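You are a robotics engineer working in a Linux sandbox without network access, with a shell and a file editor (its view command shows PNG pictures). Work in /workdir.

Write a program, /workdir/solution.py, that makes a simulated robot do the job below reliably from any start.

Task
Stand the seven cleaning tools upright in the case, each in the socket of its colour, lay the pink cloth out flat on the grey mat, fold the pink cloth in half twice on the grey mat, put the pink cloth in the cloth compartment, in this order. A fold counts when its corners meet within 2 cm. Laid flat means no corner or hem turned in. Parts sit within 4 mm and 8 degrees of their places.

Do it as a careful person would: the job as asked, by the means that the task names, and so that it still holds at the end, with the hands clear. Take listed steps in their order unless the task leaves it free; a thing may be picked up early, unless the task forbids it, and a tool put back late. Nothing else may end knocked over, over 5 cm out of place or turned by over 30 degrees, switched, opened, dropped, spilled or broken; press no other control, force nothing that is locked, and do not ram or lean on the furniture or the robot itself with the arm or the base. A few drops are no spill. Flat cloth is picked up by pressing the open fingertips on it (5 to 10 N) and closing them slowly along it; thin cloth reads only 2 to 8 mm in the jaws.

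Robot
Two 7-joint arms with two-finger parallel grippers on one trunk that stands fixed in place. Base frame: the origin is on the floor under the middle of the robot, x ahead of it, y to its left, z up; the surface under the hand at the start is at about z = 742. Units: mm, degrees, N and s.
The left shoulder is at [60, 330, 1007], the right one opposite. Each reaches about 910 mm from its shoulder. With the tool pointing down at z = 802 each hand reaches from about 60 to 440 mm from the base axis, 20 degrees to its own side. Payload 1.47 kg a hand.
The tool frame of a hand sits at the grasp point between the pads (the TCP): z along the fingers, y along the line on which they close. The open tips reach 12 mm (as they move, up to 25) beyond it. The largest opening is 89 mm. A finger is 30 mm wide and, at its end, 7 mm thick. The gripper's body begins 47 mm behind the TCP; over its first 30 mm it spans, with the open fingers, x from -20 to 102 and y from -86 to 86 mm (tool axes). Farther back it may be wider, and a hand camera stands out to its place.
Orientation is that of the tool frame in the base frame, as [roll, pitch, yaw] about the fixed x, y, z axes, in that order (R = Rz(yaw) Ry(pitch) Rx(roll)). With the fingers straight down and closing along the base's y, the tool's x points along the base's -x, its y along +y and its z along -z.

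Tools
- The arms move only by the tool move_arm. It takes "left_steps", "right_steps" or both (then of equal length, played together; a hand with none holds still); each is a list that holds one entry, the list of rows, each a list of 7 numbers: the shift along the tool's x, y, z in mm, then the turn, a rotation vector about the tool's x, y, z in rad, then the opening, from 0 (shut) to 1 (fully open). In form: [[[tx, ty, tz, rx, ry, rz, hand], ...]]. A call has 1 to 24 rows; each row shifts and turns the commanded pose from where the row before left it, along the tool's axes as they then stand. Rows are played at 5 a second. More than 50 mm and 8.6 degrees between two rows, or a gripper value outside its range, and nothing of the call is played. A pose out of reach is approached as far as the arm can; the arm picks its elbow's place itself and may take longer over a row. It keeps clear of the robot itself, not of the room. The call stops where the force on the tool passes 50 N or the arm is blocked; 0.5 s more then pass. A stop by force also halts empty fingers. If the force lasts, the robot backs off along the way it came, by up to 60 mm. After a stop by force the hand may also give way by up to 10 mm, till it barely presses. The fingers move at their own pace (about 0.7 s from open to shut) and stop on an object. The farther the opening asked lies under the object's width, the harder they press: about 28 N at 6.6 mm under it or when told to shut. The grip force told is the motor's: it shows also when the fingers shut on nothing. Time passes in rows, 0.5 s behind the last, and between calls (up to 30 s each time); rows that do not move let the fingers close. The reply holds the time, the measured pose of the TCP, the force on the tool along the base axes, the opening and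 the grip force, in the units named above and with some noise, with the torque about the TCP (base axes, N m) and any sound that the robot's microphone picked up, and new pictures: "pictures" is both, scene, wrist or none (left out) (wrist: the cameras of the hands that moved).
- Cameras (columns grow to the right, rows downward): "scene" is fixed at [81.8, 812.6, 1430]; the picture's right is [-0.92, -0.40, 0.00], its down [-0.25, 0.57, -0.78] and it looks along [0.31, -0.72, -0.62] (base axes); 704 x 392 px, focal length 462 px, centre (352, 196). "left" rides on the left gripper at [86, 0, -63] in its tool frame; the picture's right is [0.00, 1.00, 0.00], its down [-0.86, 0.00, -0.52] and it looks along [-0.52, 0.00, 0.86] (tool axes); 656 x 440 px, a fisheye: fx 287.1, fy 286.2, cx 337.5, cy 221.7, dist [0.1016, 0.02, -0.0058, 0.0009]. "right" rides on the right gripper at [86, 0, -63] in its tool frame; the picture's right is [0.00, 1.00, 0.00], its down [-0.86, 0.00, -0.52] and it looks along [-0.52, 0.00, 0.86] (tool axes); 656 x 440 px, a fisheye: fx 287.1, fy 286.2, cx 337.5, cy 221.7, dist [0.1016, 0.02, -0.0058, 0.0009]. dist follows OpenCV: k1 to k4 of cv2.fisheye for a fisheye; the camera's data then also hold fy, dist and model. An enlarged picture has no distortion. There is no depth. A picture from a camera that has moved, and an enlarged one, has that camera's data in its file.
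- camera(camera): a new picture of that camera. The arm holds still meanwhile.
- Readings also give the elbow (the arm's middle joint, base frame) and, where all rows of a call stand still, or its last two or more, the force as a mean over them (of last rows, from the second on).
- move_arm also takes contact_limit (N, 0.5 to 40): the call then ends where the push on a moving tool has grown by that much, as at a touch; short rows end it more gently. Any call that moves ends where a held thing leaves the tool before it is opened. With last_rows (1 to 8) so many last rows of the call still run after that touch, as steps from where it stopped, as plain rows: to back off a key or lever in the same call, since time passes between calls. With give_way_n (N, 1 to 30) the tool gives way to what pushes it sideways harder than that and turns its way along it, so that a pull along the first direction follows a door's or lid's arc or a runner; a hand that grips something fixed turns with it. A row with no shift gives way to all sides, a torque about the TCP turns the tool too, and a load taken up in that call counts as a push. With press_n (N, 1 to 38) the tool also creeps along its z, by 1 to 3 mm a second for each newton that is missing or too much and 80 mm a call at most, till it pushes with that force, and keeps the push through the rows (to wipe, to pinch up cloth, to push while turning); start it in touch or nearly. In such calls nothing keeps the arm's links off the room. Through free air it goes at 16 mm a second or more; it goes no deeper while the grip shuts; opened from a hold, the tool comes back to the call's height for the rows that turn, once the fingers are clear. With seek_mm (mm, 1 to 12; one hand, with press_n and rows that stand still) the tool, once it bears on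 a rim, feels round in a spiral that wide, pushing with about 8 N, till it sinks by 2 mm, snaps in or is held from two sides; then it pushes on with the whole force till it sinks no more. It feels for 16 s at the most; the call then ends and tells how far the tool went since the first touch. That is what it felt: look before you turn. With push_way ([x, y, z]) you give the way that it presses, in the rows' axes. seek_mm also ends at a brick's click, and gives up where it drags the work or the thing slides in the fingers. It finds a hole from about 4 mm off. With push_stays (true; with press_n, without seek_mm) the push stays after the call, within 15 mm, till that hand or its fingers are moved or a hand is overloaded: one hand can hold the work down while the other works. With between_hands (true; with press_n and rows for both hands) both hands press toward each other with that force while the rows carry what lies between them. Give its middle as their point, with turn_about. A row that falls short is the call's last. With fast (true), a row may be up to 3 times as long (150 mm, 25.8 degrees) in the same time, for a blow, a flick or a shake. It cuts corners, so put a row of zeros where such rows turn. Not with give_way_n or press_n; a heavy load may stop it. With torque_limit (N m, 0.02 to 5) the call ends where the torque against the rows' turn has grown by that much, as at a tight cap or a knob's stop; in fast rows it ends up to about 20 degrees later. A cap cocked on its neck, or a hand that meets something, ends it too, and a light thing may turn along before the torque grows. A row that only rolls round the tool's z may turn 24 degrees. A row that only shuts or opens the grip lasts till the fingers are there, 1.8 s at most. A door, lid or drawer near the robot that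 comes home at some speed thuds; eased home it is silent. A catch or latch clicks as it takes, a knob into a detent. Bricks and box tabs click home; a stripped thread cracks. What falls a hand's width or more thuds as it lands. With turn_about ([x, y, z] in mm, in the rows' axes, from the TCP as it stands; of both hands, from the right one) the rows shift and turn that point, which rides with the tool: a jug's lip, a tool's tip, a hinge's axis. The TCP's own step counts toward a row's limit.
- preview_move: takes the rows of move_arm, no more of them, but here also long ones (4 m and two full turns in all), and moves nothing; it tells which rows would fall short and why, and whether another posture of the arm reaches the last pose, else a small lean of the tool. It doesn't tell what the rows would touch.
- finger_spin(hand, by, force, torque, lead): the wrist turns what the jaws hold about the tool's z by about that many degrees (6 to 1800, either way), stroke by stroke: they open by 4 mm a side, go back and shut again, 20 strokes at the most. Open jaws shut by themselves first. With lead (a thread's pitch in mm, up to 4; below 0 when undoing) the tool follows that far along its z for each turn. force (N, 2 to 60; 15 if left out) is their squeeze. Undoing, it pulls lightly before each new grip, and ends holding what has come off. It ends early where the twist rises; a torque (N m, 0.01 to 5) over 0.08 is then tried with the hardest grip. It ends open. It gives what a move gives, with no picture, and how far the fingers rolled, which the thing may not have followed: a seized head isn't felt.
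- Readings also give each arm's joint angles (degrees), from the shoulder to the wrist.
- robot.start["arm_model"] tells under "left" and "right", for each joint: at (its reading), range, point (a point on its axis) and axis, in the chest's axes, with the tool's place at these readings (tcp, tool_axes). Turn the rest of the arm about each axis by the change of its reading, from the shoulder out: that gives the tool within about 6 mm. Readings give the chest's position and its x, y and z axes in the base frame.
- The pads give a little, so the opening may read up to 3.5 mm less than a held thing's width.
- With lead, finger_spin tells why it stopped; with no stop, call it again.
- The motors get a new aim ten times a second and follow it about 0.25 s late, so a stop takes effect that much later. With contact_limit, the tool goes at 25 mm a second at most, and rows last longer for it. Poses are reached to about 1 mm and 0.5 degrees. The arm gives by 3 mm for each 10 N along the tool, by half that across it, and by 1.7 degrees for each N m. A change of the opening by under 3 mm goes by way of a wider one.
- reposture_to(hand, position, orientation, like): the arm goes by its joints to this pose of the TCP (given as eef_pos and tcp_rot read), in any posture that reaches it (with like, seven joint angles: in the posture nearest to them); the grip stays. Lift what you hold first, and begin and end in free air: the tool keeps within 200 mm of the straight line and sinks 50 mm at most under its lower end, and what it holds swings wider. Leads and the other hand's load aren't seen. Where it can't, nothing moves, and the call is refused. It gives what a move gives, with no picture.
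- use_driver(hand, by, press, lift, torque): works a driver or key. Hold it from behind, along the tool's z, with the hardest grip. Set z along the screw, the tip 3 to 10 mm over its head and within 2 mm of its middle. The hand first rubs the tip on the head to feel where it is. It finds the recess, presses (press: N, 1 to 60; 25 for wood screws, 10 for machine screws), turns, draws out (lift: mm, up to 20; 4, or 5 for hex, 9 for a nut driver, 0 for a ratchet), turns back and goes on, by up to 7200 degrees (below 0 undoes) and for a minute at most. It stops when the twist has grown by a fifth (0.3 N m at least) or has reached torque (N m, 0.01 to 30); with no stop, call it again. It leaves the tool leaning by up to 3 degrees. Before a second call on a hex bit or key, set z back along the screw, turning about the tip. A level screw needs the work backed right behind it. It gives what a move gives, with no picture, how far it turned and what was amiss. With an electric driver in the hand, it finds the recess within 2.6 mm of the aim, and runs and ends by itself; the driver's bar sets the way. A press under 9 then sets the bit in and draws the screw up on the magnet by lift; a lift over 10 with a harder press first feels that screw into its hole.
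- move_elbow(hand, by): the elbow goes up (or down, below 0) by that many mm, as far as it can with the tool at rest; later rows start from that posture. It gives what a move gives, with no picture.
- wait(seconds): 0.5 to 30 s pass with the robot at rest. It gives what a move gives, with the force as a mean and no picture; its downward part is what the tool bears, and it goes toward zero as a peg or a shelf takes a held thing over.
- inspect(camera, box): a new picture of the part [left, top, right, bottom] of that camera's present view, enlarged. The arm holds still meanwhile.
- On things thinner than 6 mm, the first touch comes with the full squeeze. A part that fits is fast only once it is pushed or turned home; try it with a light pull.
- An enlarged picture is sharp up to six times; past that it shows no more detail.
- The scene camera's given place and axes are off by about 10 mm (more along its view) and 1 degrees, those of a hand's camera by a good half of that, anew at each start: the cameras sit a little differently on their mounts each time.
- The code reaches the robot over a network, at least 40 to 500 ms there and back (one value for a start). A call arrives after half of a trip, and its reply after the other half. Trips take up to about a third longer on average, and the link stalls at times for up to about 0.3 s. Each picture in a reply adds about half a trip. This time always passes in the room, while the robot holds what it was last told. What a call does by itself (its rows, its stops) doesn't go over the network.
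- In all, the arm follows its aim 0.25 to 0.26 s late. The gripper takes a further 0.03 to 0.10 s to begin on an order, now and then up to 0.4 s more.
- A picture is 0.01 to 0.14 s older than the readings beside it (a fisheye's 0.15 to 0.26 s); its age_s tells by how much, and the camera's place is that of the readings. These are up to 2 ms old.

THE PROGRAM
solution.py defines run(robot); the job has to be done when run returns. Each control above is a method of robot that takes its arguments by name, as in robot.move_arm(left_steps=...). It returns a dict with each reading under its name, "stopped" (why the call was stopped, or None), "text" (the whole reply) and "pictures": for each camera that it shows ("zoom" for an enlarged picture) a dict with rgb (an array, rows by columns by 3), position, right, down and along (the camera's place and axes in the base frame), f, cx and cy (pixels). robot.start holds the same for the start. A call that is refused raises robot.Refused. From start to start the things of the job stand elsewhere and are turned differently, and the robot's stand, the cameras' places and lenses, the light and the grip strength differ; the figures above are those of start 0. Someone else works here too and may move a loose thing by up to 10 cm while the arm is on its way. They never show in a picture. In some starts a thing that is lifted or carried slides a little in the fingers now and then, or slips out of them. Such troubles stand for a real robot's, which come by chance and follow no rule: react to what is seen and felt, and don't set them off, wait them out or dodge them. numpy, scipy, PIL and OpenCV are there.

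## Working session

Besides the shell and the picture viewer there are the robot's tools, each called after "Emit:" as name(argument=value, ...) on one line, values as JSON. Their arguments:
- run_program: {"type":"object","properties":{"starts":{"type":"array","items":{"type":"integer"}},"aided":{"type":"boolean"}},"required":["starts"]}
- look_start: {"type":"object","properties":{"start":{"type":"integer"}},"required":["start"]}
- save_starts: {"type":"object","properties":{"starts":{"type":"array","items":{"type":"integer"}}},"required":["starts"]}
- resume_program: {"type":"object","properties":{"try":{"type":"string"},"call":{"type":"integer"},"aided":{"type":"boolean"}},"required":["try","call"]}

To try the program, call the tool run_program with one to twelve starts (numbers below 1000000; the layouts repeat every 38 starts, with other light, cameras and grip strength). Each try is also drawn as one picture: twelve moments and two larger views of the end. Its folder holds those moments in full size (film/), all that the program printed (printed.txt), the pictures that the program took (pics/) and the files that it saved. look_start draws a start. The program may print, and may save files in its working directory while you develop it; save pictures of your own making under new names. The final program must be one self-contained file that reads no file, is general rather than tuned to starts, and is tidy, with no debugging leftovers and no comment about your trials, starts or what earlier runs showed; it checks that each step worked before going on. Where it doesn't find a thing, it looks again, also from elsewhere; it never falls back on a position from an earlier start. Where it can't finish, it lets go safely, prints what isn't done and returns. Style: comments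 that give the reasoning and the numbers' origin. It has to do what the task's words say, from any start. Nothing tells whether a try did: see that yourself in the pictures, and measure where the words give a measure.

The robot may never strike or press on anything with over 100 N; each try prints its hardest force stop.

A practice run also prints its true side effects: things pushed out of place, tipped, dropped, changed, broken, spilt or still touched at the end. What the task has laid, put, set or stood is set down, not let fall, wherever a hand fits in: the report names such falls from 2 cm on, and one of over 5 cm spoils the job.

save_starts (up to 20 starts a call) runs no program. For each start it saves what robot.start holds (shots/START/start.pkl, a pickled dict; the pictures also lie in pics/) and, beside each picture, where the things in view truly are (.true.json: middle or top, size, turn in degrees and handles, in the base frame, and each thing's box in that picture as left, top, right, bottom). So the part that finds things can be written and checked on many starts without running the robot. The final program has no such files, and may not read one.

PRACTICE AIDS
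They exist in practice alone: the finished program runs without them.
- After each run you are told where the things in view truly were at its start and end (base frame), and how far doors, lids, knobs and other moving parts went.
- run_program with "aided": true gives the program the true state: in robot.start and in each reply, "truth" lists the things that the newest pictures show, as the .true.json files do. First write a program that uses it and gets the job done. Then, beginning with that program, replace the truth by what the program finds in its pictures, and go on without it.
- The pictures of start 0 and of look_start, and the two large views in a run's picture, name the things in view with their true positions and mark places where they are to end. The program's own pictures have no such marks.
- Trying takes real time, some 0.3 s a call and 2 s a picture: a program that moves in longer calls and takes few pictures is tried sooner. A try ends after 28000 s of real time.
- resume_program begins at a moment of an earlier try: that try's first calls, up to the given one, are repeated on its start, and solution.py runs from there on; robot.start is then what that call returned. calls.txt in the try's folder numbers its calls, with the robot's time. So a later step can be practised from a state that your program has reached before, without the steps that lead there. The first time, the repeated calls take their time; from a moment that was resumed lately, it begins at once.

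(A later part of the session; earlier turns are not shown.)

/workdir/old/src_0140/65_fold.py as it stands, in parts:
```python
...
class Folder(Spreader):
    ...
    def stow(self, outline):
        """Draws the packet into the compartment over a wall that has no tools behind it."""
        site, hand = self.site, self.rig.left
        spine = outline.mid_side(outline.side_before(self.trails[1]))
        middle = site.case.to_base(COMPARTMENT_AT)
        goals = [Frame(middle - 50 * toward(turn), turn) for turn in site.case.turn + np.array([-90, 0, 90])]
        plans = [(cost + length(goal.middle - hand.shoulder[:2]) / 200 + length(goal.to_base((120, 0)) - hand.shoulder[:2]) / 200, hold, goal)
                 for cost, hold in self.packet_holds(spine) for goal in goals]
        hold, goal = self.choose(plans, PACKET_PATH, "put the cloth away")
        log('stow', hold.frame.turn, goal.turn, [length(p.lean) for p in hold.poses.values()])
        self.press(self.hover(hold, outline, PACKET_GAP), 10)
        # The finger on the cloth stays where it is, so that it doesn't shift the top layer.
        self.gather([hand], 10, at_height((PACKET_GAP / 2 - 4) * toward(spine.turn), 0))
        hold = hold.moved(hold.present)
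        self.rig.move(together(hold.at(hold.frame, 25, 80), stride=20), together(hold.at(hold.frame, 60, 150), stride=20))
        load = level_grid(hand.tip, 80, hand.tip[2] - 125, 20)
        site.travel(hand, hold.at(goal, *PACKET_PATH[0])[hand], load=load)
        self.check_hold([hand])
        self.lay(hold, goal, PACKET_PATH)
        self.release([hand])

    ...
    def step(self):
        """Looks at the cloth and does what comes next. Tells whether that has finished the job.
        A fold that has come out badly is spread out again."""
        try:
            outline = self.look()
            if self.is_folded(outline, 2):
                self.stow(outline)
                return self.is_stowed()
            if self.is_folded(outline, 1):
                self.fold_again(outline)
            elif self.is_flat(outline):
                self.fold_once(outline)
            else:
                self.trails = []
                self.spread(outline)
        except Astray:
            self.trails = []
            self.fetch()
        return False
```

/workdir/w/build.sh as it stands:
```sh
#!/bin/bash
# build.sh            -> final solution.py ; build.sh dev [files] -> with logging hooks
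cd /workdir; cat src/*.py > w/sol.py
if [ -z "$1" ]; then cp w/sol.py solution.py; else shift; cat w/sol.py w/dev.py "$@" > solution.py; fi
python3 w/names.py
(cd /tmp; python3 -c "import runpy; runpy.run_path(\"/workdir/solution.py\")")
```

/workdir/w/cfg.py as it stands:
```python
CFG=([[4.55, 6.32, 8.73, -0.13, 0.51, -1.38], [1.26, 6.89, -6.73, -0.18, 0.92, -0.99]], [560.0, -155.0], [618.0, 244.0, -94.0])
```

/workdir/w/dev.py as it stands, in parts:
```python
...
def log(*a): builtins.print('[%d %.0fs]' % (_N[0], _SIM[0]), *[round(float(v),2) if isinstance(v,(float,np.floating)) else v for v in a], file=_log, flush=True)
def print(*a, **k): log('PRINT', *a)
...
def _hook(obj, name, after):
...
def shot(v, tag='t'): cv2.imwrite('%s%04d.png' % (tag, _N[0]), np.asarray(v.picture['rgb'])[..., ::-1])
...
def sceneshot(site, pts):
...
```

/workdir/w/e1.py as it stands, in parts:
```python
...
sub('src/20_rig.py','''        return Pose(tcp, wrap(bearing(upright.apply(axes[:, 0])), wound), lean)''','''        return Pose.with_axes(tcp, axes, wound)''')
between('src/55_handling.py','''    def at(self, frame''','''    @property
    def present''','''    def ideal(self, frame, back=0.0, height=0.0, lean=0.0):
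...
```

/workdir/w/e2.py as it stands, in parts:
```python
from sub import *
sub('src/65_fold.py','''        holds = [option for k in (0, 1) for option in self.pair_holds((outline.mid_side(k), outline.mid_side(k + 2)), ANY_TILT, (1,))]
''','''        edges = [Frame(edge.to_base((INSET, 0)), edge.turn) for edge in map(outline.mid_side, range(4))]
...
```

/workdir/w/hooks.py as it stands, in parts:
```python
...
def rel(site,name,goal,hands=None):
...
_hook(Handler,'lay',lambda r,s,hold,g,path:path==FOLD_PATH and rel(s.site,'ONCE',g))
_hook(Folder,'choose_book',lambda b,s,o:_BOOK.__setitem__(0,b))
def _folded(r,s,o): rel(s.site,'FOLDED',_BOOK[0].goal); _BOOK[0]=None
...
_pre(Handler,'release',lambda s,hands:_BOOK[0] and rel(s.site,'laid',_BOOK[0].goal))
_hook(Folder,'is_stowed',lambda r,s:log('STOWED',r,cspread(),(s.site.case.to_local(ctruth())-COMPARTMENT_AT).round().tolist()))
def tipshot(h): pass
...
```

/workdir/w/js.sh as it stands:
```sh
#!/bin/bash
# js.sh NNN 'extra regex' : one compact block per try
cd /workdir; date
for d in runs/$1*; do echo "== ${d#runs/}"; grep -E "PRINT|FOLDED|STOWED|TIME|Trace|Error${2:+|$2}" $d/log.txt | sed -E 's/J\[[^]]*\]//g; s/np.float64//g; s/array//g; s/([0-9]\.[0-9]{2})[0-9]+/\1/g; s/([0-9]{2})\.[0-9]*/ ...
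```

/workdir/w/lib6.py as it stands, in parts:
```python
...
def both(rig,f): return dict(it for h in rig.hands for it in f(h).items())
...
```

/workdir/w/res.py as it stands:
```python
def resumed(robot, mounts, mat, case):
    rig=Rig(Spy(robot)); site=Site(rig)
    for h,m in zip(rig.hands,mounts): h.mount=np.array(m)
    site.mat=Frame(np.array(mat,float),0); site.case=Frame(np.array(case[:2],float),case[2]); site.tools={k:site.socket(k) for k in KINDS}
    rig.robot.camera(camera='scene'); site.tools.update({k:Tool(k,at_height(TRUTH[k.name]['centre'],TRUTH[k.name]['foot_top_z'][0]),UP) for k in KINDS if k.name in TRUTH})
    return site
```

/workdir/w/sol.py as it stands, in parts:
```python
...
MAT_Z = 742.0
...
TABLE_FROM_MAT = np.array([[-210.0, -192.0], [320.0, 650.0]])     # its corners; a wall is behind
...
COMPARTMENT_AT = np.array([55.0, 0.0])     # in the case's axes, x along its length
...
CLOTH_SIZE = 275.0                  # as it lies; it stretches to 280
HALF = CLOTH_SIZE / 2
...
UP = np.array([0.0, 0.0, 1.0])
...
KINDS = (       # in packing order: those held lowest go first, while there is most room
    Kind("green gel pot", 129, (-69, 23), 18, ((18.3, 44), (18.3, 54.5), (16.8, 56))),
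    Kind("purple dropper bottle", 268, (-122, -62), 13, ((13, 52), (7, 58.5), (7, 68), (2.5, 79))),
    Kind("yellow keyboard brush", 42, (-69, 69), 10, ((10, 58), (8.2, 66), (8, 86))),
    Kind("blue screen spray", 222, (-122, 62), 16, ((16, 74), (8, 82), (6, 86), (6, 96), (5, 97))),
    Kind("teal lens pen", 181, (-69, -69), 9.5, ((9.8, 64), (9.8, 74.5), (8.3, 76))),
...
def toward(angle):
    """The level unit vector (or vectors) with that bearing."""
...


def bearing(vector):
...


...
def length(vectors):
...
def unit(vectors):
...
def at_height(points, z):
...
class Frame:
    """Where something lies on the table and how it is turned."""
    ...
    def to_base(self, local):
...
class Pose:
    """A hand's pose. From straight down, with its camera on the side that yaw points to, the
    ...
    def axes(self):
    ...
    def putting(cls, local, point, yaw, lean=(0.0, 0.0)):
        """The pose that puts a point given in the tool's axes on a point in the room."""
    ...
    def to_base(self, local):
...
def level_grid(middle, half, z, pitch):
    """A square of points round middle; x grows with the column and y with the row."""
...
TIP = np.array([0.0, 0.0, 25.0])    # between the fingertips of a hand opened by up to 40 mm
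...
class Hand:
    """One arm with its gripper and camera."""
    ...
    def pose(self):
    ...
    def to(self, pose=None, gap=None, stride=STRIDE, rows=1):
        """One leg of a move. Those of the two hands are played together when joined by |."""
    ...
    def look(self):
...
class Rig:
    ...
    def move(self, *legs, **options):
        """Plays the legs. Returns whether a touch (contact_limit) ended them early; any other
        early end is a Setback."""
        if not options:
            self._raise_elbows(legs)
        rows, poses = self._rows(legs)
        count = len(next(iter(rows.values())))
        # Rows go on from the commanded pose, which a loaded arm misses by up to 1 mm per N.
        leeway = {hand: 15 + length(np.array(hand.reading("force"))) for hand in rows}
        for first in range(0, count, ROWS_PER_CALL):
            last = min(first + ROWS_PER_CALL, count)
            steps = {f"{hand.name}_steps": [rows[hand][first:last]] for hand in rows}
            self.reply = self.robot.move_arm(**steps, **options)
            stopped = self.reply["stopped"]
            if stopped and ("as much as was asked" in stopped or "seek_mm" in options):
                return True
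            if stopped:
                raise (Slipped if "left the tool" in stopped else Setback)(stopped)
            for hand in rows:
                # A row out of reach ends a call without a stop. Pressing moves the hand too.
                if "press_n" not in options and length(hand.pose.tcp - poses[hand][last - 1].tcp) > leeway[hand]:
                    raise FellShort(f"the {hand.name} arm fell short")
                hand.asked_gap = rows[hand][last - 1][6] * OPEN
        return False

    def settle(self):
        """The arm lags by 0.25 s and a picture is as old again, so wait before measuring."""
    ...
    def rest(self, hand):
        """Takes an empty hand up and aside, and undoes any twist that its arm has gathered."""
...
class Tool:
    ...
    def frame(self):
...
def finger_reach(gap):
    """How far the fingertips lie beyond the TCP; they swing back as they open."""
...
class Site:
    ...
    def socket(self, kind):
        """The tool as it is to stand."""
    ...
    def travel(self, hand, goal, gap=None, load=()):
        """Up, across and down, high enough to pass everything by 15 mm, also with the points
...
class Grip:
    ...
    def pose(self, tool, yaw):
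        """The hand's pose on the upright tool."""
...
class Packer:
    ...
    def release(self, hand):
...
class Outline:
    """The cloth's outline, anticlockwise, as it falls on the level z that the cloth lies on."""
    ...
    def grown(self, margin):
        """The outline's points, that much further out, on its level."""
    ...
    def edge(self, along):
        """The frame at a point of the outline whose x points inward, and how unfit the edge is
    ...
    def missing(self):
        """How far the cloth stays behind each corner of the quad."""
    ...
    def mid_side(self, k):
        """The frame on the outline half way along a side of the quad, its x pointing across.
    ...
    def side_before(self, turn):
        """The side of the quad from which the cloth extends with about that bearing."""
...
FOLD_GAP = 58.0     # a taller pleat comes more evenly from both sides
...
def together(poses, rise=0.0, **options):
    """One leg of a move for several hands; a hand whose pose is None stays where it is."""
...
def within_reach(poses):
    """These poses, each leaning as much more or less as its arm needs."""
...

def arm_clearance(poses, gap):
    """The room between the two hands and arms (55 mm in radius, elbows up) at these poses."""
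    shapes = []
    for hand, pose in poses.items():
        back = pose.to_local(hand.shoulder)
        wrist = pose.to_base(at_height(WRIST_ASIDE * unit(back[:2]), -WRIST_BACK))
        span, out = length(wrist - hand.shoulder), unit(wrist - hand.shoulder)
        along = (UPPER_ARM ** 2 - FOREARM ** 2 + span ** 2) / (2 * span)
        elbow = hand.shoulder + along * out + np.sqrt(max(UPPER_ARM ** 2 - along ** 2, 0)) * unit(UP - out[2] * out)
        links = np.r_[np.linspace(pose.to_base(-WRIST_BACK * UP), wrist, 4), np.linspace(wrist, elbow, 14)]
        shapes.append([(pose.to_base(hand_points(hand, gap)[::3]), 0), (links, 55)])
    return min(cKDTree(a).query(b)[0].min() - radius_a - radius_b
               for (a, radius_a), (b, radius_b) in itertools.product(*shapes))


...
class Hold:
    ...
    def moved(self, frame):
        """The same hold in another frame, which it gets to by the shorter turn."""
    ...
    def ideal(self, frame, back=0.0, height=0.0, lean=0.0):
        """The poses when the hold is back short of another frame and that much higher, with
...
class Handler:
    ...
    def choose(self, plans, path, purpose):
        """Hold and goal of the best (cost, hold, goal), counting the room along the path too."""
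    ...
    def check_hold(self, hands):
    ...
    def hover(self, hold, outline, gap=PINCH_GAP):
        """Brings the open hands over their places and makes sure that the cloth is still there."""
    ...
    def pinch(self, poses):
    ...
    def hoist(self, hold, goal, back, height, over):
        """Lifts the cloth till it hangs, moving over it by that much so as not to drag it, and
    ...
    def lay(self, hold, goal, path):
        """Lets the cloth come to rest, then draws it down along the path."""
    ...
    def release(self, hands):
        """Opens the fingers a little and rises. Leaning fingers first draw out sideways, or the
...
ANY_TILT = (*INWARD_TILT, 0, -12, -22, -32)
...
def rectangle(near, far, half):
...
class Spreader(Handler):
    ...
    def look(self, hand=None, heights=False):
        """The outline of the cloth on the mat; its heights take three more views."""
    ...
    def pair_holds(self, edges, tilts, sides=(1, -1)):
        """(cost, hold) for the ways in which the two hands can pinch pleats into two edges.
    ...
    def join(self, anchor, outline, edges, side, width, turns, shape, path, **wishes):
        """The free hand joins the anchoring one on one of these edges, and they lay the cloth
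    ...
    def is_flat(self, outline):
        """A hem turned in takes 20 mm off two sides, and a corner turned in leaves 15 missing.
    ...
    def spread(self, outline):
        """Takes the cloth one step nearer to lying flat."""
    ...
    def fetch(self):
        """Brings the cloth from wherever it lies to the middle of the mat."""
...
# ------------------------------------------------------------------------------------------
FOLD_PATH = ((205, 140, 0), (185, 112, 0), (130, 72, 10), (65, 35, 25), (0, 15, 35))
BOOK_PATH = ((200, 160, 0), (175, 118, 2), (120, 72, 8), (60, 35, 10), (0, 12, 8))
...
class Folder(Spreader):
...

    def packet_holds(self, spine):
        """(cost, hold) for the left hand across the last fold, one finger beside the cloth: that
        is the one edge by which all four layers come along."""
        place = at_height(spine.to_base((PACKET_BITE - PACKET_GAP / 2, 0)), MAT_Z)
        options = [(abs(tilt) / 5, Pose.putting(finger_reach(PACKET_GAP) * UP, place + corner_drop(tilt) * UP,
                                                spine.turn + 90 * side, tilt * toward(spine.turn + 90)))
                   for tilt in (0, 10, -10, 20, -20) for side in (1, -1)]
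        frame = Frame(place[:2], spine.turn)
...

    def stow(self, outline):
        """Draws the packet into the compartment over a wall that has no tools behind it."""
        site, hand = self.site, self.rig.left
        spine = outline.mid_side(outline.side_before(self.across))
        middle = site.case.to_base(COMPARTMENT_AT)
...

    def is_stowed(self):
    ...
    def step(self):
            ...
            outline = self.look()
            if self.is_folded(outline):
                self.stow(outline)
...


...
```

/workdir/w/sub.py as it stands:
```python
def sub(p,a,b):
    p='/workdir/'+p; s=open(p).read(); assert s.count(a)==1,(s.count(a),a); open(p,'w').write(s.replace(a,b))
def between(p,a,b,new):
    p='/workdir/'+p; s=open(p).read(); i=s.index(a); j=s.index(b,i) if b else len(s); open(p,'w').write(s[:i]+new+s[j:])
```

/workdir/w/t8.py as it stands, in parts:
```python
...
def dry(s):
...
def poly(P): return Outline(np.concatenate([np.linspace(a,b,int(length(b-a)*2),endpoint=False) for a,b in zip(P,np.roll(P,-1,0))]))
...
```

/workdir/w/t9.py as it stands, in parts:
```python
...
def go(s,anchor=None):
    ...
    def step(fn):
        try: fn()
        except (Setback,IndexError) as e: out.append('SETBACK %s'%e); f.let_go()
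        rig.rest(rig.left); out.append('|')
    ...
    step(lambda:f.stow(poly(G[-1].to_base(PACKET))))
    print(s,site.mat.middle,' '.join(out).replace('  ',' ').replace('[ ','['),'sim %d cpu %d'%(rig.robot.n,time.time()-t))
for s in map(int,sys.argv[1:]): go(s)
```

View /workdir/w/a.png

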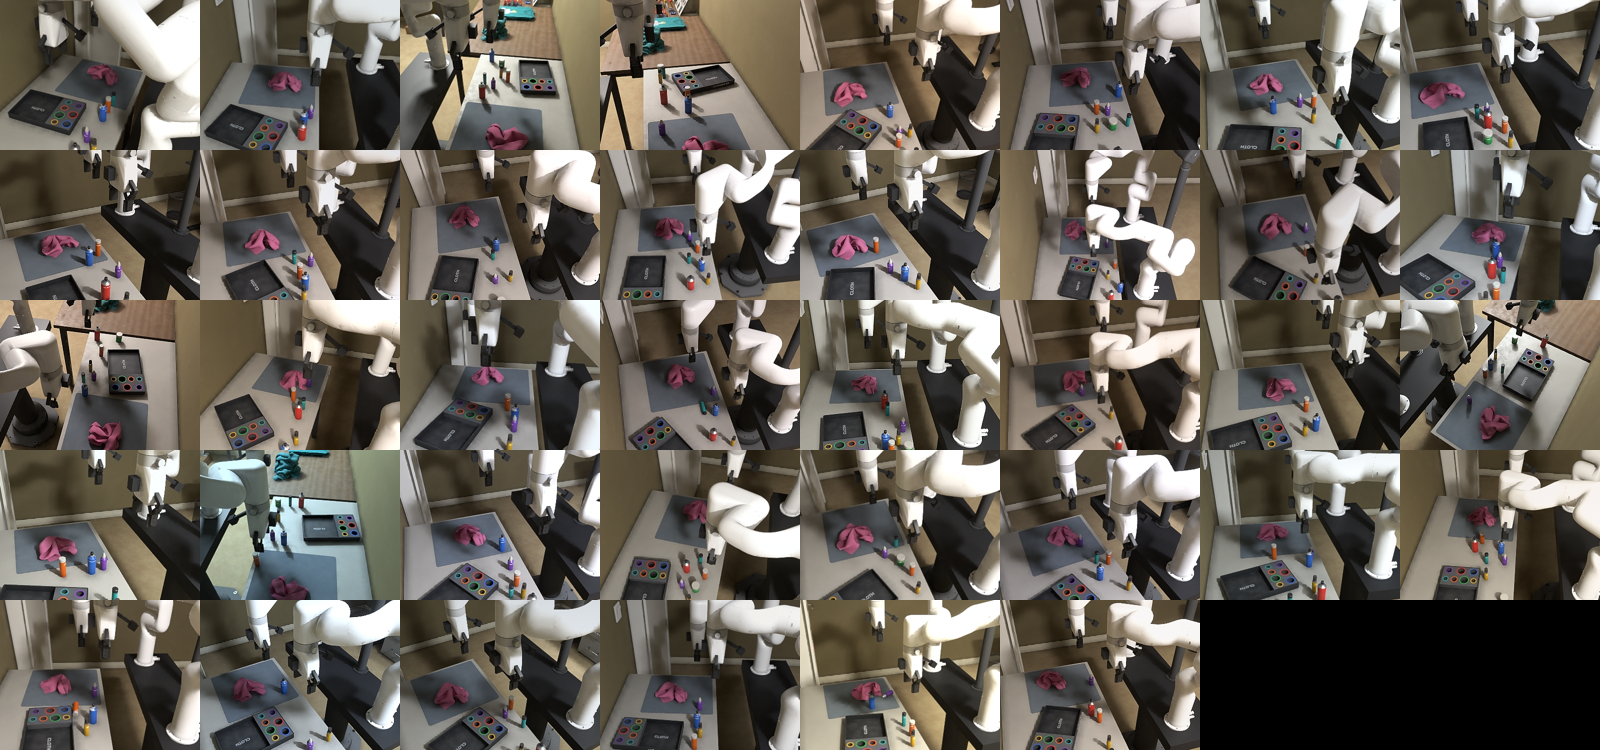

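```bash
cd /workdir; grep -n -i -B1 -A22 "def scoop" old/57_corners.py | cut -c1-170 | head -60; grep -E "e_arm" runs/033_start7/log.txt | grep -E "R \[ *[0-9.]+ +-(3[5-9]|4)[0-9.]+ +7" | cut -c1-170 | head -5
```

```text
26-
27:    def scoop(self, tip):
28-        """(pose, gap) on the way to a corner that overhangs: the lower pad goes down outside
29-        it, in under it, and up past the table's edge, so that the corner turns up with it.
30-        Then the upper finger closes on the lower."""
31-        out, along = self.beyond(tip), self.frame.to_local(tip)[1]
32-        yaw = wrap(self.frame.turn + 90, self.hand.heading(tip), 180)
33-        lower = np.sin(np.radians(self.frame.turn - yaw))
34-        wide = 2 * out + 22     # keeps the upper finger 11 mm over the table
35-        stations = ((-out - 10, 30, wide), (-out - 6, -0.4 * out, wide), (-0.8 * out - 3, -out, wide),
36-                    (-0.52 * out, -out, wide), (-0.4 * out, -4, wide), (-2, 4, wide), (-2, 4, wide / 2), (-2, 4, 0))
37-        return [(Pose.putting(np.array([0, lower * gap / 2, finger_reach(gap)]),
38-                              at_height(self.frame.to_base((inward, along)), TABLE_Z + height),
39-                              yaw, SCOOP_SLANT * toward(self.frame.turn)), gap) for inward, height, gap in stations]
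40-
41-
42-class CornerTaker(Handler):
43-    """Slides corners to the table's edge and takes them there."""
44-
45-    def tow_plan(self, brink, corner, inside, centre):
46-        """The cost, the hold and the frames that the corner passes. Cloth can be pulled but
47-        not pushed, so the corner spirals out round the cloth's centre, pointing away from it."""
48-        hand, plans = brink.hand, []
49-        radius, angle = length(corner.middle - centre), bearing(corner.middle - centre)
[59 110s]   . e_arm 4  1r R [639.5 -42.  779. ] F[ 0.6 -0.6  0.1] g0.0/16 J[  25   47    1   80   -1   53 -137]  
[60 112s]   . e_arm 1  1r R [641.7 -40.1 772.5] F[ 0.1 -0.8 -0.8] g0.0/16 J[  26   48    2   79   -2   52 -137]  
[61 113s]   . e_arm 5 {'press_n': 4.0} 2r R [641.3 -40.3 768. ] F[-2.8 -2.4  4.2] g0.0/16 J[  25   48    2   79   -2   52 -137]  
[94 168s]   . e_arm 10  5r R [ 557.5 -360.   768.2] F[0.8 0.1 2.5] g2.6/20 J[  5  31 -21 113  49  57 -49]  
```

```bash
cd /workdir/w; cat > e3.py <<'E'
from sub import *
between('src/65_fold.py','FOLD_PATH =','    def packet_holds','''FOLD_PATH = ((205, 140, 0), (185, 112, 0), (130, 72, 15), (65, 38, 35), (0, 16, 50))
PACKET_PATH = ((175, 160, 0), (165, 135, 0), (130, 105, 0), (80, 65, 0), (25, 25, 0), (0, 10, 0))
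# Turning one end over onto the other, as (share of the way, height, lean toward that other end).
FLIP_PATH = ((0, 0, 65), (0.07, 40, 35), (0.25, 70, 5), (0.5, 82, -20), (0.75, 70, -40), (0.93, 40, -50), (1, 14, -50))
OVERHANG, BITE = 32.0, 26.0     # of the end beyond the table, and of the fingers on it
OFF_HEMS = 52.0
PACKET_GAP, PACKET_BITE = 62.0, 48.0


class Folder(Spreader):
    """Lifted at the middles of two opposite sides, the cloth hangs in two halves and is laid down
    folded once. Fingers that pinch from above take only the top layer, so for the second fold
    one end is laid over the table's edge, where a finger gets under both."""

    def __init__(self, site):
        super().__init__(site)
        self.trails = []        # for each fold made so far, the bearing from it to the free edges

    @property
    def brink(self):
        """The y of the table's right edge."""
        return self.site.mat.middle[1] + TABLE_FROM_MAT[0, 1]

    def is_folded(self, outline, times):
        """Corners that are 20 mm apart would make a side 10 mm longer or leave as much missing."""
        nominal = np.array([HALF, HALF, CLOTH_SIZE / times, CLOTH_SIZE / times])
        if len(self.trails) == times: log('folded?', times, outline.sides, outline.missing)
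        return (len(self.trails) >= times and np.all(np.abs(np.sort(outline.sides) - nominal) < 20)
                and outline.missing.max() < 14)

    def flip_poses(self, start, end):
        """The right hand's ideal poses for turning the cloth over, with its tips going from start to end."""
        turn = bearing(end - start)
        return [{self.rig.right: Pose.putting(TIP, at_height(start + share * (end - start), MAT_Z + height), turn - 90, lean * toward(turn))}
                for share, height, lean in FLIP_PATH]

    def fold_once(self, outline):
        """It is laid down wholly on the mat, and then once more with its end over the brink."""
        mat, plans = self.site.mat, []
        k = outline.side_before(90)
        holds = list(self.pair_holds((outline.mid_side(k), outline.mid_side(k + 2)), ANY_TILT))
        for (cost, hold), x in itertools.product(sorted(holds, key=lambda option: option[0])[:6], mat.middle[0] + np.arange(-100, 101, 20)):
            turn = 180 * round(hold.frame.turn / 180)
            goal = Frame(np.array([x, self.brink - OVERHANG + HALF]) - 48 * toward(turn), turn)
            start = np.array([x, self.brink]) + (HALF / 2 - OFF_HEMS) * toward(turn)
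            with suppress(Setback):
                ideals = hold.ideal(goal, *FOLD_PATH[-1]), *self.flip_poses(start, start + (0, CLOTH_SIZE - 2 * BITE))[::3]
                plans.append((cost + sum(map(shortfall, ideals)) / 15 + abs(x - mat.middle[0]) / 200, hold, goal))
        hold, goal = self.choose(plans, FOLD_PATH, "fold the cloth")
        log('fold', goal.middle - mat.middle, goal.turn, hold.leaning, [int(length(p.lean)) for p in hold.poses.values()], shortfall(hold.ideal(goal, *FOLD_PATH[-1])))
        self.pinch(self.hover(hold, outline, FOLD_GAP))
        for place, over in ((Frame(goal.middle + (0, OVERHANG + 28), goal.turn), 0), (goal, 80)):
            self.hoist(hold, place, *FOLD_PATH[0][:2], over=over)
            self.lay(hold, place, FOLD_PATH)
            self.rig.settle()
            hold = hold.moved(place)
        self.release(hold.poses)
        self.trails, self.known_corners = [goal.turn], goal.to_base([(HALF - 25, -HALF), (HALF - 25, HALF)])

    def scoop(self, pose):
        """Takes the lower finger down outside the overhanging end, in under it and up to this
        pose. Then the upper finger closes on it."""
        hand, inward = self.rig.right, at_height(unit(pose.lean), 0)

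        def station(back, height, gap):
            lower = np.array([0, -np.sign(pose.axes[2, 1]) * gap / 2, finger_reach(gap)])
            return Pose.putting(lower, pose.to_base(TIP) - back * inward + height * UP, pose.yaw, pose.lean)

        self.site.travel(hand, station(BITE + 15, 60, 55), 55)
        self.rig.move(*(hand.to(station(*place, 55), stride=12) for place in ((BITE + 15, -25), (0, -25), (0, 0))),
                      hand.to(station(0, 0, 0), 0, rows=6), hand.to(rows=2))
        self.check_hold([hand])

    def fold_again(self, outline):
        rig, k = self.rig, outline.side_before(90)
        ends = np.roll(outline.quad, -k, axis=0).reshape(2, 2, 2)
        corners = np.array([max(end, key=lambda point: point @ toward(self.trails[0])) for end in ends])
        start, end = corners + OFF_HEMS * unit(ends.mean(axis=1) - corners)
        bite = (self.brink - start[1] - OVERHANG + BITE) * unit(end - start)
        log('flip', start, end, bite)
        ideals = self.flip_poses(start + bite, end - bite)
        self.scoop(ideals[0][rig.right])
        rig.move(*(together(within_reach(ideal), stride=12) for ideal in ideals[1:]))
        self.check_hold([rig.right])
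        self.release([rig.right])
        self.trails[1:], self.known_corners = [bearing(end - start)], corners[1:]

''')
sub('src/65_fold.py','outline.side_before(self.across)','outline.side_before(self.trails[1])')
between('src/65_fold.py','            if self.is_folded(outline):','        return False','''            if self.is_folded(outline, 2):
                self.stow(outline)
                return self.is_stowed()
            if self.is_folded(outline, 1):
                self.fold_again(outline)
            elif self.is_flat(outline):
                self.fold_once(outline)
            else:
                self.trails = []
                self.spread(outline)
        except Astray:
            self.trails = []
            self.fetch()
''')
sub('src/55_handling.py','''def arm_clearance(''','''def shortfall(poses):
    """By how many degrees in all the hands would miss the leans of these poses."""
    return sum(length(pose.lean - poses[hand].lean) for hand, pose in within_reach(poses).items())


def arm_clearance(''')
import shutil; shutil.copy('/workdir/old/src_0140/70_run.py','/workdir/src/70_run.py')
between('w/hooks.py',"_hook(Folder,'choose_book'","_hook(Folder,'is_stowed'",'''_hook(Folder,'fold_once',lambda r,s,o:rel(s.site,'FOLDED',s.site.mat))
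_hook(Folder,'scoop',lambda r,s,p:(rel(s.site,'scooped %.1f'%s.rig.right.gap,s.site.mat),shot(s.rig.right.look())))
_hook(Folder,'fold_again',lambda r,s,o:rel(s.site,'FOLDED',s.site.mat))
''')
E
python3 e3.py
cat > exp22.py <<'E'
def run(robot):
    site=resumed(robot,*CFG); f=Folder(site); rig=site.rig
    try:
        f.fold_once(f.look()); o=f.look(); f.is_folded(o,1); sceneshot(site,o.grown(30))
        f.fold_again(o); o=f.look(); f.is_folded(o,2); sceneshot(site,o.grown(30))
    except Exception:
        log(traceback.format_exc())
E
cat > t12.py <<'E'
from t8 import *
import sol
def go(s,off):
    site=dry(s); site.tools={k:site.socket(k) for k in KINDS}; f=Folder(site); out=[]; rig=site.rig
    sol.log=lambda *a: a[0]=='flip' or out.append(' '.join('%.1f'%v if isinstance(v,float) else str(np.round(v).astype(int)) if isinstance(v,(list,np.ndarray)) else str(v) for v in a))
    sol.Outline.still_in=lambda *a: True; sol.Hand.look=sol.Hand.look_closely=lambda *a: None
    G=[]; lay=f.lay
    def lay2(h,g,p): G.append(g); lay(h,g,p)
    f.lay=lay2; t=time.time(); fp=f.flip_poses; F=[]
    def fp2(*a): F.append(fp(*a)); return F[-1]
    f.flip_poses=fp2
    try:
        f.fold_once(poly(site.mat.to_base(off+rectangle(-HALF,HALF,HALF)))); rig.rest(rig.left); rig.rest(rig.right)
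        P=G[-1].to_base(rectangle(-24,112,HALF)); f.fold_again(poly(P)); out.append(str([int(shortfall(i)) for i in F[-1]]))
        P[:,1]=np.maximum(P[:,1],P[:,1].mean()); rig.rest(rig.right); f.stow(poly(P))
    except Setback as e: out.append('SETBACK %s'%e)
    print(s,site.mat.middle,' '.join(out).replace('  ',' ').replace('[ ','['),'sim %d cpu %d'%(rig.robot.n,time.time()-t))
for s in map(int,sys.argv[1:]): go(s,np.array([25,0]))
E
cd ..; w/build.sh dev w/cfg.py w/res.py w/hooks.py w/exp22.py; cd w; python3 t12.py 7 0 16 11 1 2 4 
```

```text
7 [ 560. -155.] fold [-52 -86] 180 1 [12 12] 15.0 [0, 0, 0, 0, 0, 0, 0] stow 90.0 -4.0 [0] sim 118 cpu 0
0 [ 410. -155.] fold [8 -86] 180 1 [12 12] 0.0 [0, 0, 0, 0, 0, 0, 0] stow 90.0 92.0 [0] sim 119 cpu 0
16 [ 660. -255.] SETBACK there is no room to fold the cloth sim 12 cpu 0
11 [610.  45.] fold [-52 -86] 180 1 [12 12] 15.0 [0, 0, 0, 0, 0, 11, 15] stow 90.0 -186.0 [0] sim 116 cpu 0
1 [ 560. -105.] fold [-52 -86] 180 1 [12 12] 12.0 [0, 0, 0, 0, 0, 0, 0] stow 90.0 73.0 [0] sim 119 cpu 0
2 [ 510. -155.] fold [-52 -86] 180 1 [12 12] 6.0 [0, 0, 0, 0, 0, 0, 0] stow 90.0 185.0 [0] sim 119 cpu 0
4 [610. -55.] fold [-52 -86] 180 1 [12 12] 24.0 [0, 0, 0, 0, 0, 0, 0] stow 90.0 134.0 [0] sim 119 cpu 0
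```

Emit:
resume_program(try="034_start7", call=138, aided=true)

```text
start 7: the program ran to its end; ended at 400 s after 61 calls; force stops 0; side effects: none; picture: runs/070_start7/film.png
truly, at the start (base frame, mm): black kit case middle [618.0, 244.0, 755.0], turned -94.0 degrees; blue screen spray middle [405.0, 447.0, 788.0], turned 42.0 degrees; red air duster middle [441.0, 161.0, 792.0], turned -107.0 degrees; purple dropper bottle middle [427.0, 94.0, 779.0], turned -81.0 degrees; yellow keyboard brush middle [385.0, 283.0, 783.0], turned -88.0 degrees; green gel pot middle [462.0, 235.0, 768.0], turned 141.0 degrees; orange swab tube middle [383.0, 205.0, 782.0], turned 174.0 degrees; teal lens pen middle [472.0, 94.0, 778.0], turned 41.0 degrees; pink cloth middle [587.0, -113.0, 760.0], its own corners [[494.0, -69.0, 757.0], [564.0, -99.0, 743.0], [570.0, -166.0, 765.0], [652.0, -12.0, 743.0]], 32% lying open; grey mat top [560.0, -155.0, 742.0], turned -90.0 degrees; cloth compartment top [615.0, 189.0, 746.0], turned -94.0 degrees
truly, at the end (base frame, mm): black kit case middle [618.0, 244.0, 755.0], turned -94.0 degrees; blue screen spray middle [405.0, 447.0, 788.0], turned 42.0 degrees; red air duster middle [441.0, 161.0, 792.0], turned -107.0 degrees; purple dropper bottle middle [427.0, 94.0, 779.0], turned -81.0 degrees; yellow keyboard brush middle [385.0, 283.0, 783.0], turned -88.0 degrees; green gel pot middle [462.0, 235.0, 768.0], turned 141.0 degrees; orange swab tube middle [383.0, 205.0, 782.0], turned 174.0 degrees; teal lens pen middle [472.0, 94.0, 778.0], turned 41.0 degrees; pink cloth middle [458.0, -156.0, 747.0], its own corners [[396.0, -79.0, 754.0], [395.0, -107.0, 743.0], [395.0, -106.0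, 744.0], [395.0, -76.0, 750.0]], 25% lying open; grey mat top [560.0, -155.0, 742.0], turned -90.0 degrees; cloth compartment top [615.0, 189.0, 746.0], turned -94.0 degrees; teal t-shirt middle [388.0, 836.0, 784.0], its own corners (two of the hem, then the upper outer ends) [[295.0, 828.0, 744.0], [399.0, 855.0, 742.0], [308.0, 708.0, 752.0], [320.0, 896.0, 741.0]], the middle of its top edge [499.0, 804.0, 744.0], 12% lying open; light switch rocker middle [886.0, -330.0, 1143.0], turned to 7.0 degrees (shut -7.0, open 7.0)
truly, parts that move: light switch rocker turns from -7 (shut) to 7 (open) degrees: 7 at the start, 7 to 7 on the way, 7 at the end
```

```bash
cd /workdir; W=200 w/js.sh 070 'max|pinched|ed\?|\] f[lo]|^ |Setback|Fell'; python3 w/mont.py 4 400 runs/070*/[sto]0*.png
```

```text
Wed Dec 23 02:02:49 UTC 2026
== 070_start7
[8] fold [-52 -86] 180 1 [12,12] 18
[19] pinched l 4.2 corner [-24 -105 10]
[19] pinched r 3.3 corner [28 -103 21]
[25] ONCE max 2 [[111,137,1],[110,-135,1],[109,-136,2],[110,139,1]] top 26
[32] ONCE max 4 [[107,131,-22],[113,-136,1],[112,-136,2],[106,134,-19]] top 26
[36] FOLDED max 7 [[-161,-204,-27],[-165,50,1],[-164,50,3],[-162,-211,-25]] top 11
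[43] folded? 1 [127 257 125 250] [4 2 0.7 3.3]
[45] flip [446 -356] [442 -103] [-0.1 3.9]
[49] scooped 3.2 max 11 [[-150,-203,-17],[-165,49,1],[-165,48,3],[-156,-206,-8]] top 13
[56] FOLDED max 31 [[-164,76,12],[-165,48,1],[-165,49,2],[-165,79,8]] top 30
[60] folded? 2 [127 155 125 152] [0.8 2.2 2.9 0.5]
```

View /workdir/w/a.png

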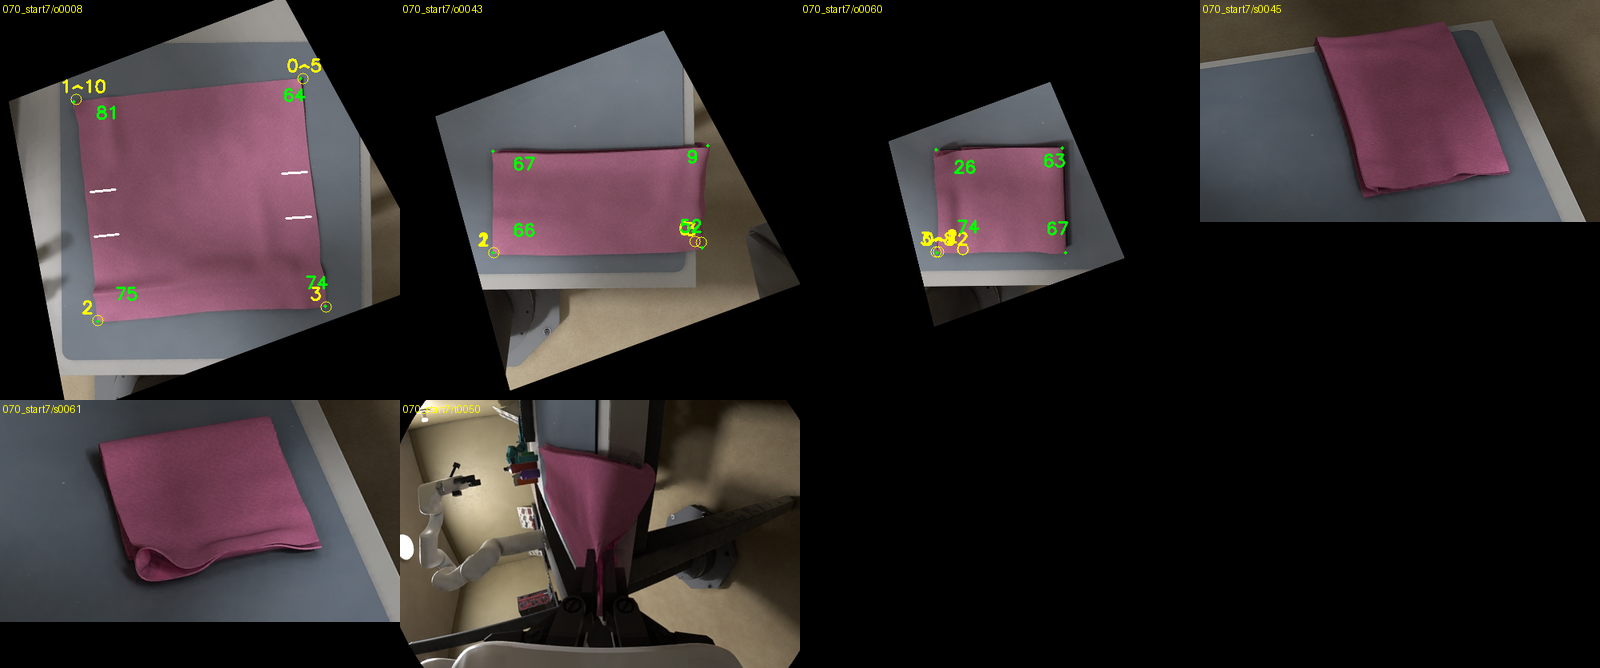

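```bash
cd /workdir/w
cat > e4.py <<'E'
from sub import *
sub('src/65_fold.py','''        bite = (self.brink - start[1] - OVERHANG + BITE) * unit(end - start)
        log('flip', start, end, bite)
        ideals = self.flip_poses(start + bite, end - bite)
''','''        along = unit(ends[1].mean(axis=0) - ends[0].mean(axis=0))
        span = (end[1] - self.brink + OVERHANG - BITE) / along[1]
        log('flip', end, along, span)
        ideals = self.flip_poses(end - span * along, end - (CLOTH_SIZE + 6 - span) * along)
''')
sub('src/65_fold.py','''        start, end = corners + OFF_HEMS * unit(ends.mean(axis=1) - corners)
''','''        end = corners[1] + OFF_HEMS * unit(ends[1].mean(axis=0) - corners[1])
''')
sub('src/65_fold.py','''station(BITE + 15, 60, 55), 55)
        self.rig.move(*(hand.to(station(*place, 55), stride=12) for place in ((BITE + 15, -25), (0, -25), (0, 0))),''','''station(BITE + 15, 60, 62), 62)
        self.rig.move(*(hand.to(station(*place, 62), stride=12) for place in ((BITE + 15, -OVERHANG), (0, -OVERHANG), (0, 0))),''')
sub('src/65_fold.py','(0.93, 40, -50), (1, 14, -50))','(0.93, 40, -55), (1, 18, -55))')
sub('w/exp22.py','''f.is_folded(o,2); sceneshot(site,o.grown(30))
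''','''f.is_folded(o,2); sceneshot(site,o.grown(30))
        f.stow(o); f.is_stowed(); sceneshot(site,level_grid(site.case.to_base(COMPARTMENT_AT),90,750,90).reshape(-1,3))
''')
E
python3 e4.py; cd ..; w/build.sh dev w/cfg.py w/res.py w/hooks.py w/exp22.py
```

```text
UNDEFINED {'start'}
```

Emit:
resume_program(try="034_start7", call=138, aided=true)

```text
start 7: the program ran to its end; ended at 393 s after 55 calls; force stops 0; side effects: none; picture: runs/071_start7/film.png
truly, at the start (base frame, mm): black kit case middle [618.0, 244.0, 755.0], turned -94.0 degrees; blue screen spray middle [405.0, 447.0, 788.0], turned 42.0 degrees; red air duster middle [441.0, 161.0, 792.0], turned -107.0 degrees; purple dropper bottle middle [427.0, 94.0, 779.0], turned -81.0 degrees; yellow keyboard brush middle [385.0, 283.0, 783.0], turned -88.0 degrees; green gel pot middle [462.0, 235.0, 768.0], turned 141.0 degrees; orange swab tube middle [383.0, 205.0, 782.0], turned 174.0 degrees; teal lens pen middle [472.0, 94.0, 778.0], turned 41.0 degrees; pink cloth middle [587.0, -113.0, 760.0], its own corners [[494.0, -69.0, 757.0], [564.0, -99.0, 743.0], [570.0, -166.0, 765.0], [652.0, -12.0, 743.0]], 32% lying open; grey mat top [560.0, -155.0, 742.0], turned -90.0 degrees; cloth compartment top [615.0, 189.0, 746.0], turned -94.0 degrees
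truly, at the end (base frame, mm): black kit case middle [618.0, 244.0, 755.0], turned -94.0 degrees; blue screen spray middle [405.0, 447.0, 788.0], turned 42.0 degrees; red air duster middle [441.0, 161.0, 792.0], turned -107.0 degrees; purple dropper bottle middle [427.0, 94.0, 779.0], turned -81.0 degrees; yellow keyboard brush middle [385.0, 283.0, 783.0], turned -88.0 degrees; green gel pot middle [462.0, 235.0, 768.0], turned 141.0 degrees; orange swab tube middle [383.0, 205.0, 782.0], turned 174.0 degrees; teal lens pen middle [472.0, 94.0, 778.0], turned 41.0 degrees; pink cloth middle [461.0, -170.0, 749.0], its own corners [[407.0, -115.0, 766.0], [400.0, -102.0, 743.0], [399.0, -104.0, 744.0], [405.0, -100.0, 753.0]], 24% lying open; grey mat top [560.0, -155.0, 742.0], turned -90.0 degrees; cloth compartment top [615.0, 189.0, 746.0], turned -94.0 degrees; teal t-shirt middle [388.0, 836.0, 784.0], its own corners (two of the hem, then the upper outer ends) [[295.0, 828.0, 744.0], [399.0, 855.0, 742.0], [308.0, 708.0, 752.0], [320.0, 896.0, 741.0]], the middle of its top edge [499.0, 804.0, 744.0], 12% lying open
truly, parts that move: light switch rocker turns from -7 (shut) to 7 (open) degrees: 7 at the start, 7 to 7 on the way, 7 at the end
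```

```bash
cd /workdir; W=200 w/js.sh 071 'max|pinched|ed\?|\] (f[lo]|stow)|^ |Setback|Fell'; python3 w/mont.py 4 400 runs/071*/[so]00[5-9]*.png
```

```text
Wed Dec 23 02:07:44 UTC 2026
== 071_start7
[8] fold [-52 -86] 180 1 [12,12] 18
[19] pinched l 3.2 corner [-24 -105 11]
[19] pinched r 3 corner [26 -105 18]
[25] ONCE max 2 [[112,136,1],[108,-140,1],[108,-139,3],[111,138,2]] top 31
[32] ONCE max 2 [[109,132,-16],[109,-139,1],[109,-139,3],[109,134,-14]] top 31
[36] FOLDED max 7 [[-163,-203,-26],[-159,54,1],[-159,53,3],[-163,-210,-23]] top 26
[43] folded? 1 [124 252 126 252] [4.7 3.7 0.4 5.1]
[45] flip [446 -102] [0 1] 250
[50] scooped 4.1 max 38 [[-152,-207,-12],[-160,53,1],[-161,51,2],[-151,-226,21]] top 26
[55] Traceback (most recent call last):
 File "solution.py",line 2265,in run
 f.fold_again(o); o=f.look(); f.is_folded(o,2); sceneshot(site,o.grown(30))
 ~~~~~~~~~~~~^^^
 File "solution.py",line 2197,in g
 r = f(*a,**k); after(r,*a,**k); return r
 File "solution.py",line 2044,in fold_again
 self.trails[1:],self.known_corners = [bearing(end - start)],corners[1:]
 ^^^^^
NameError: name 'start' is not defined Did you mean: 'stage'?Traceback (most recent call last):
  File "/workdir/w/mont.py", line 24, in <module>
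    mont([f for s in sys.argv[3:] for f in expand(s)],'w/a.png',int(sys.argv[1]),int(sys.argv[2]))
    ~~~~^^^^^^^^^^^^^^^^^^^^^^^^^^^^^^^^^^^^^^^^^^^^^^^^^^^^^^^^^^^^^^^^^^^^^^^^^^^^^^^^^^^^^^^^^^
  File "/workdir/w/mont.py", line 5, in mont
    ims=[Image.open(f).convert('RGB') for f in files]
         ~~~~~~~~~~^^^
    fp = builtins.open(filename, "rb")
FileNotFoundError: [Errno 2] No such file or directory: 'runs/071*/[so]00[5-9]*.png'
```

View /workdir/w/a.png

```text
The path /workdir/w/a.png does not exist. Please provide a valid path.
```

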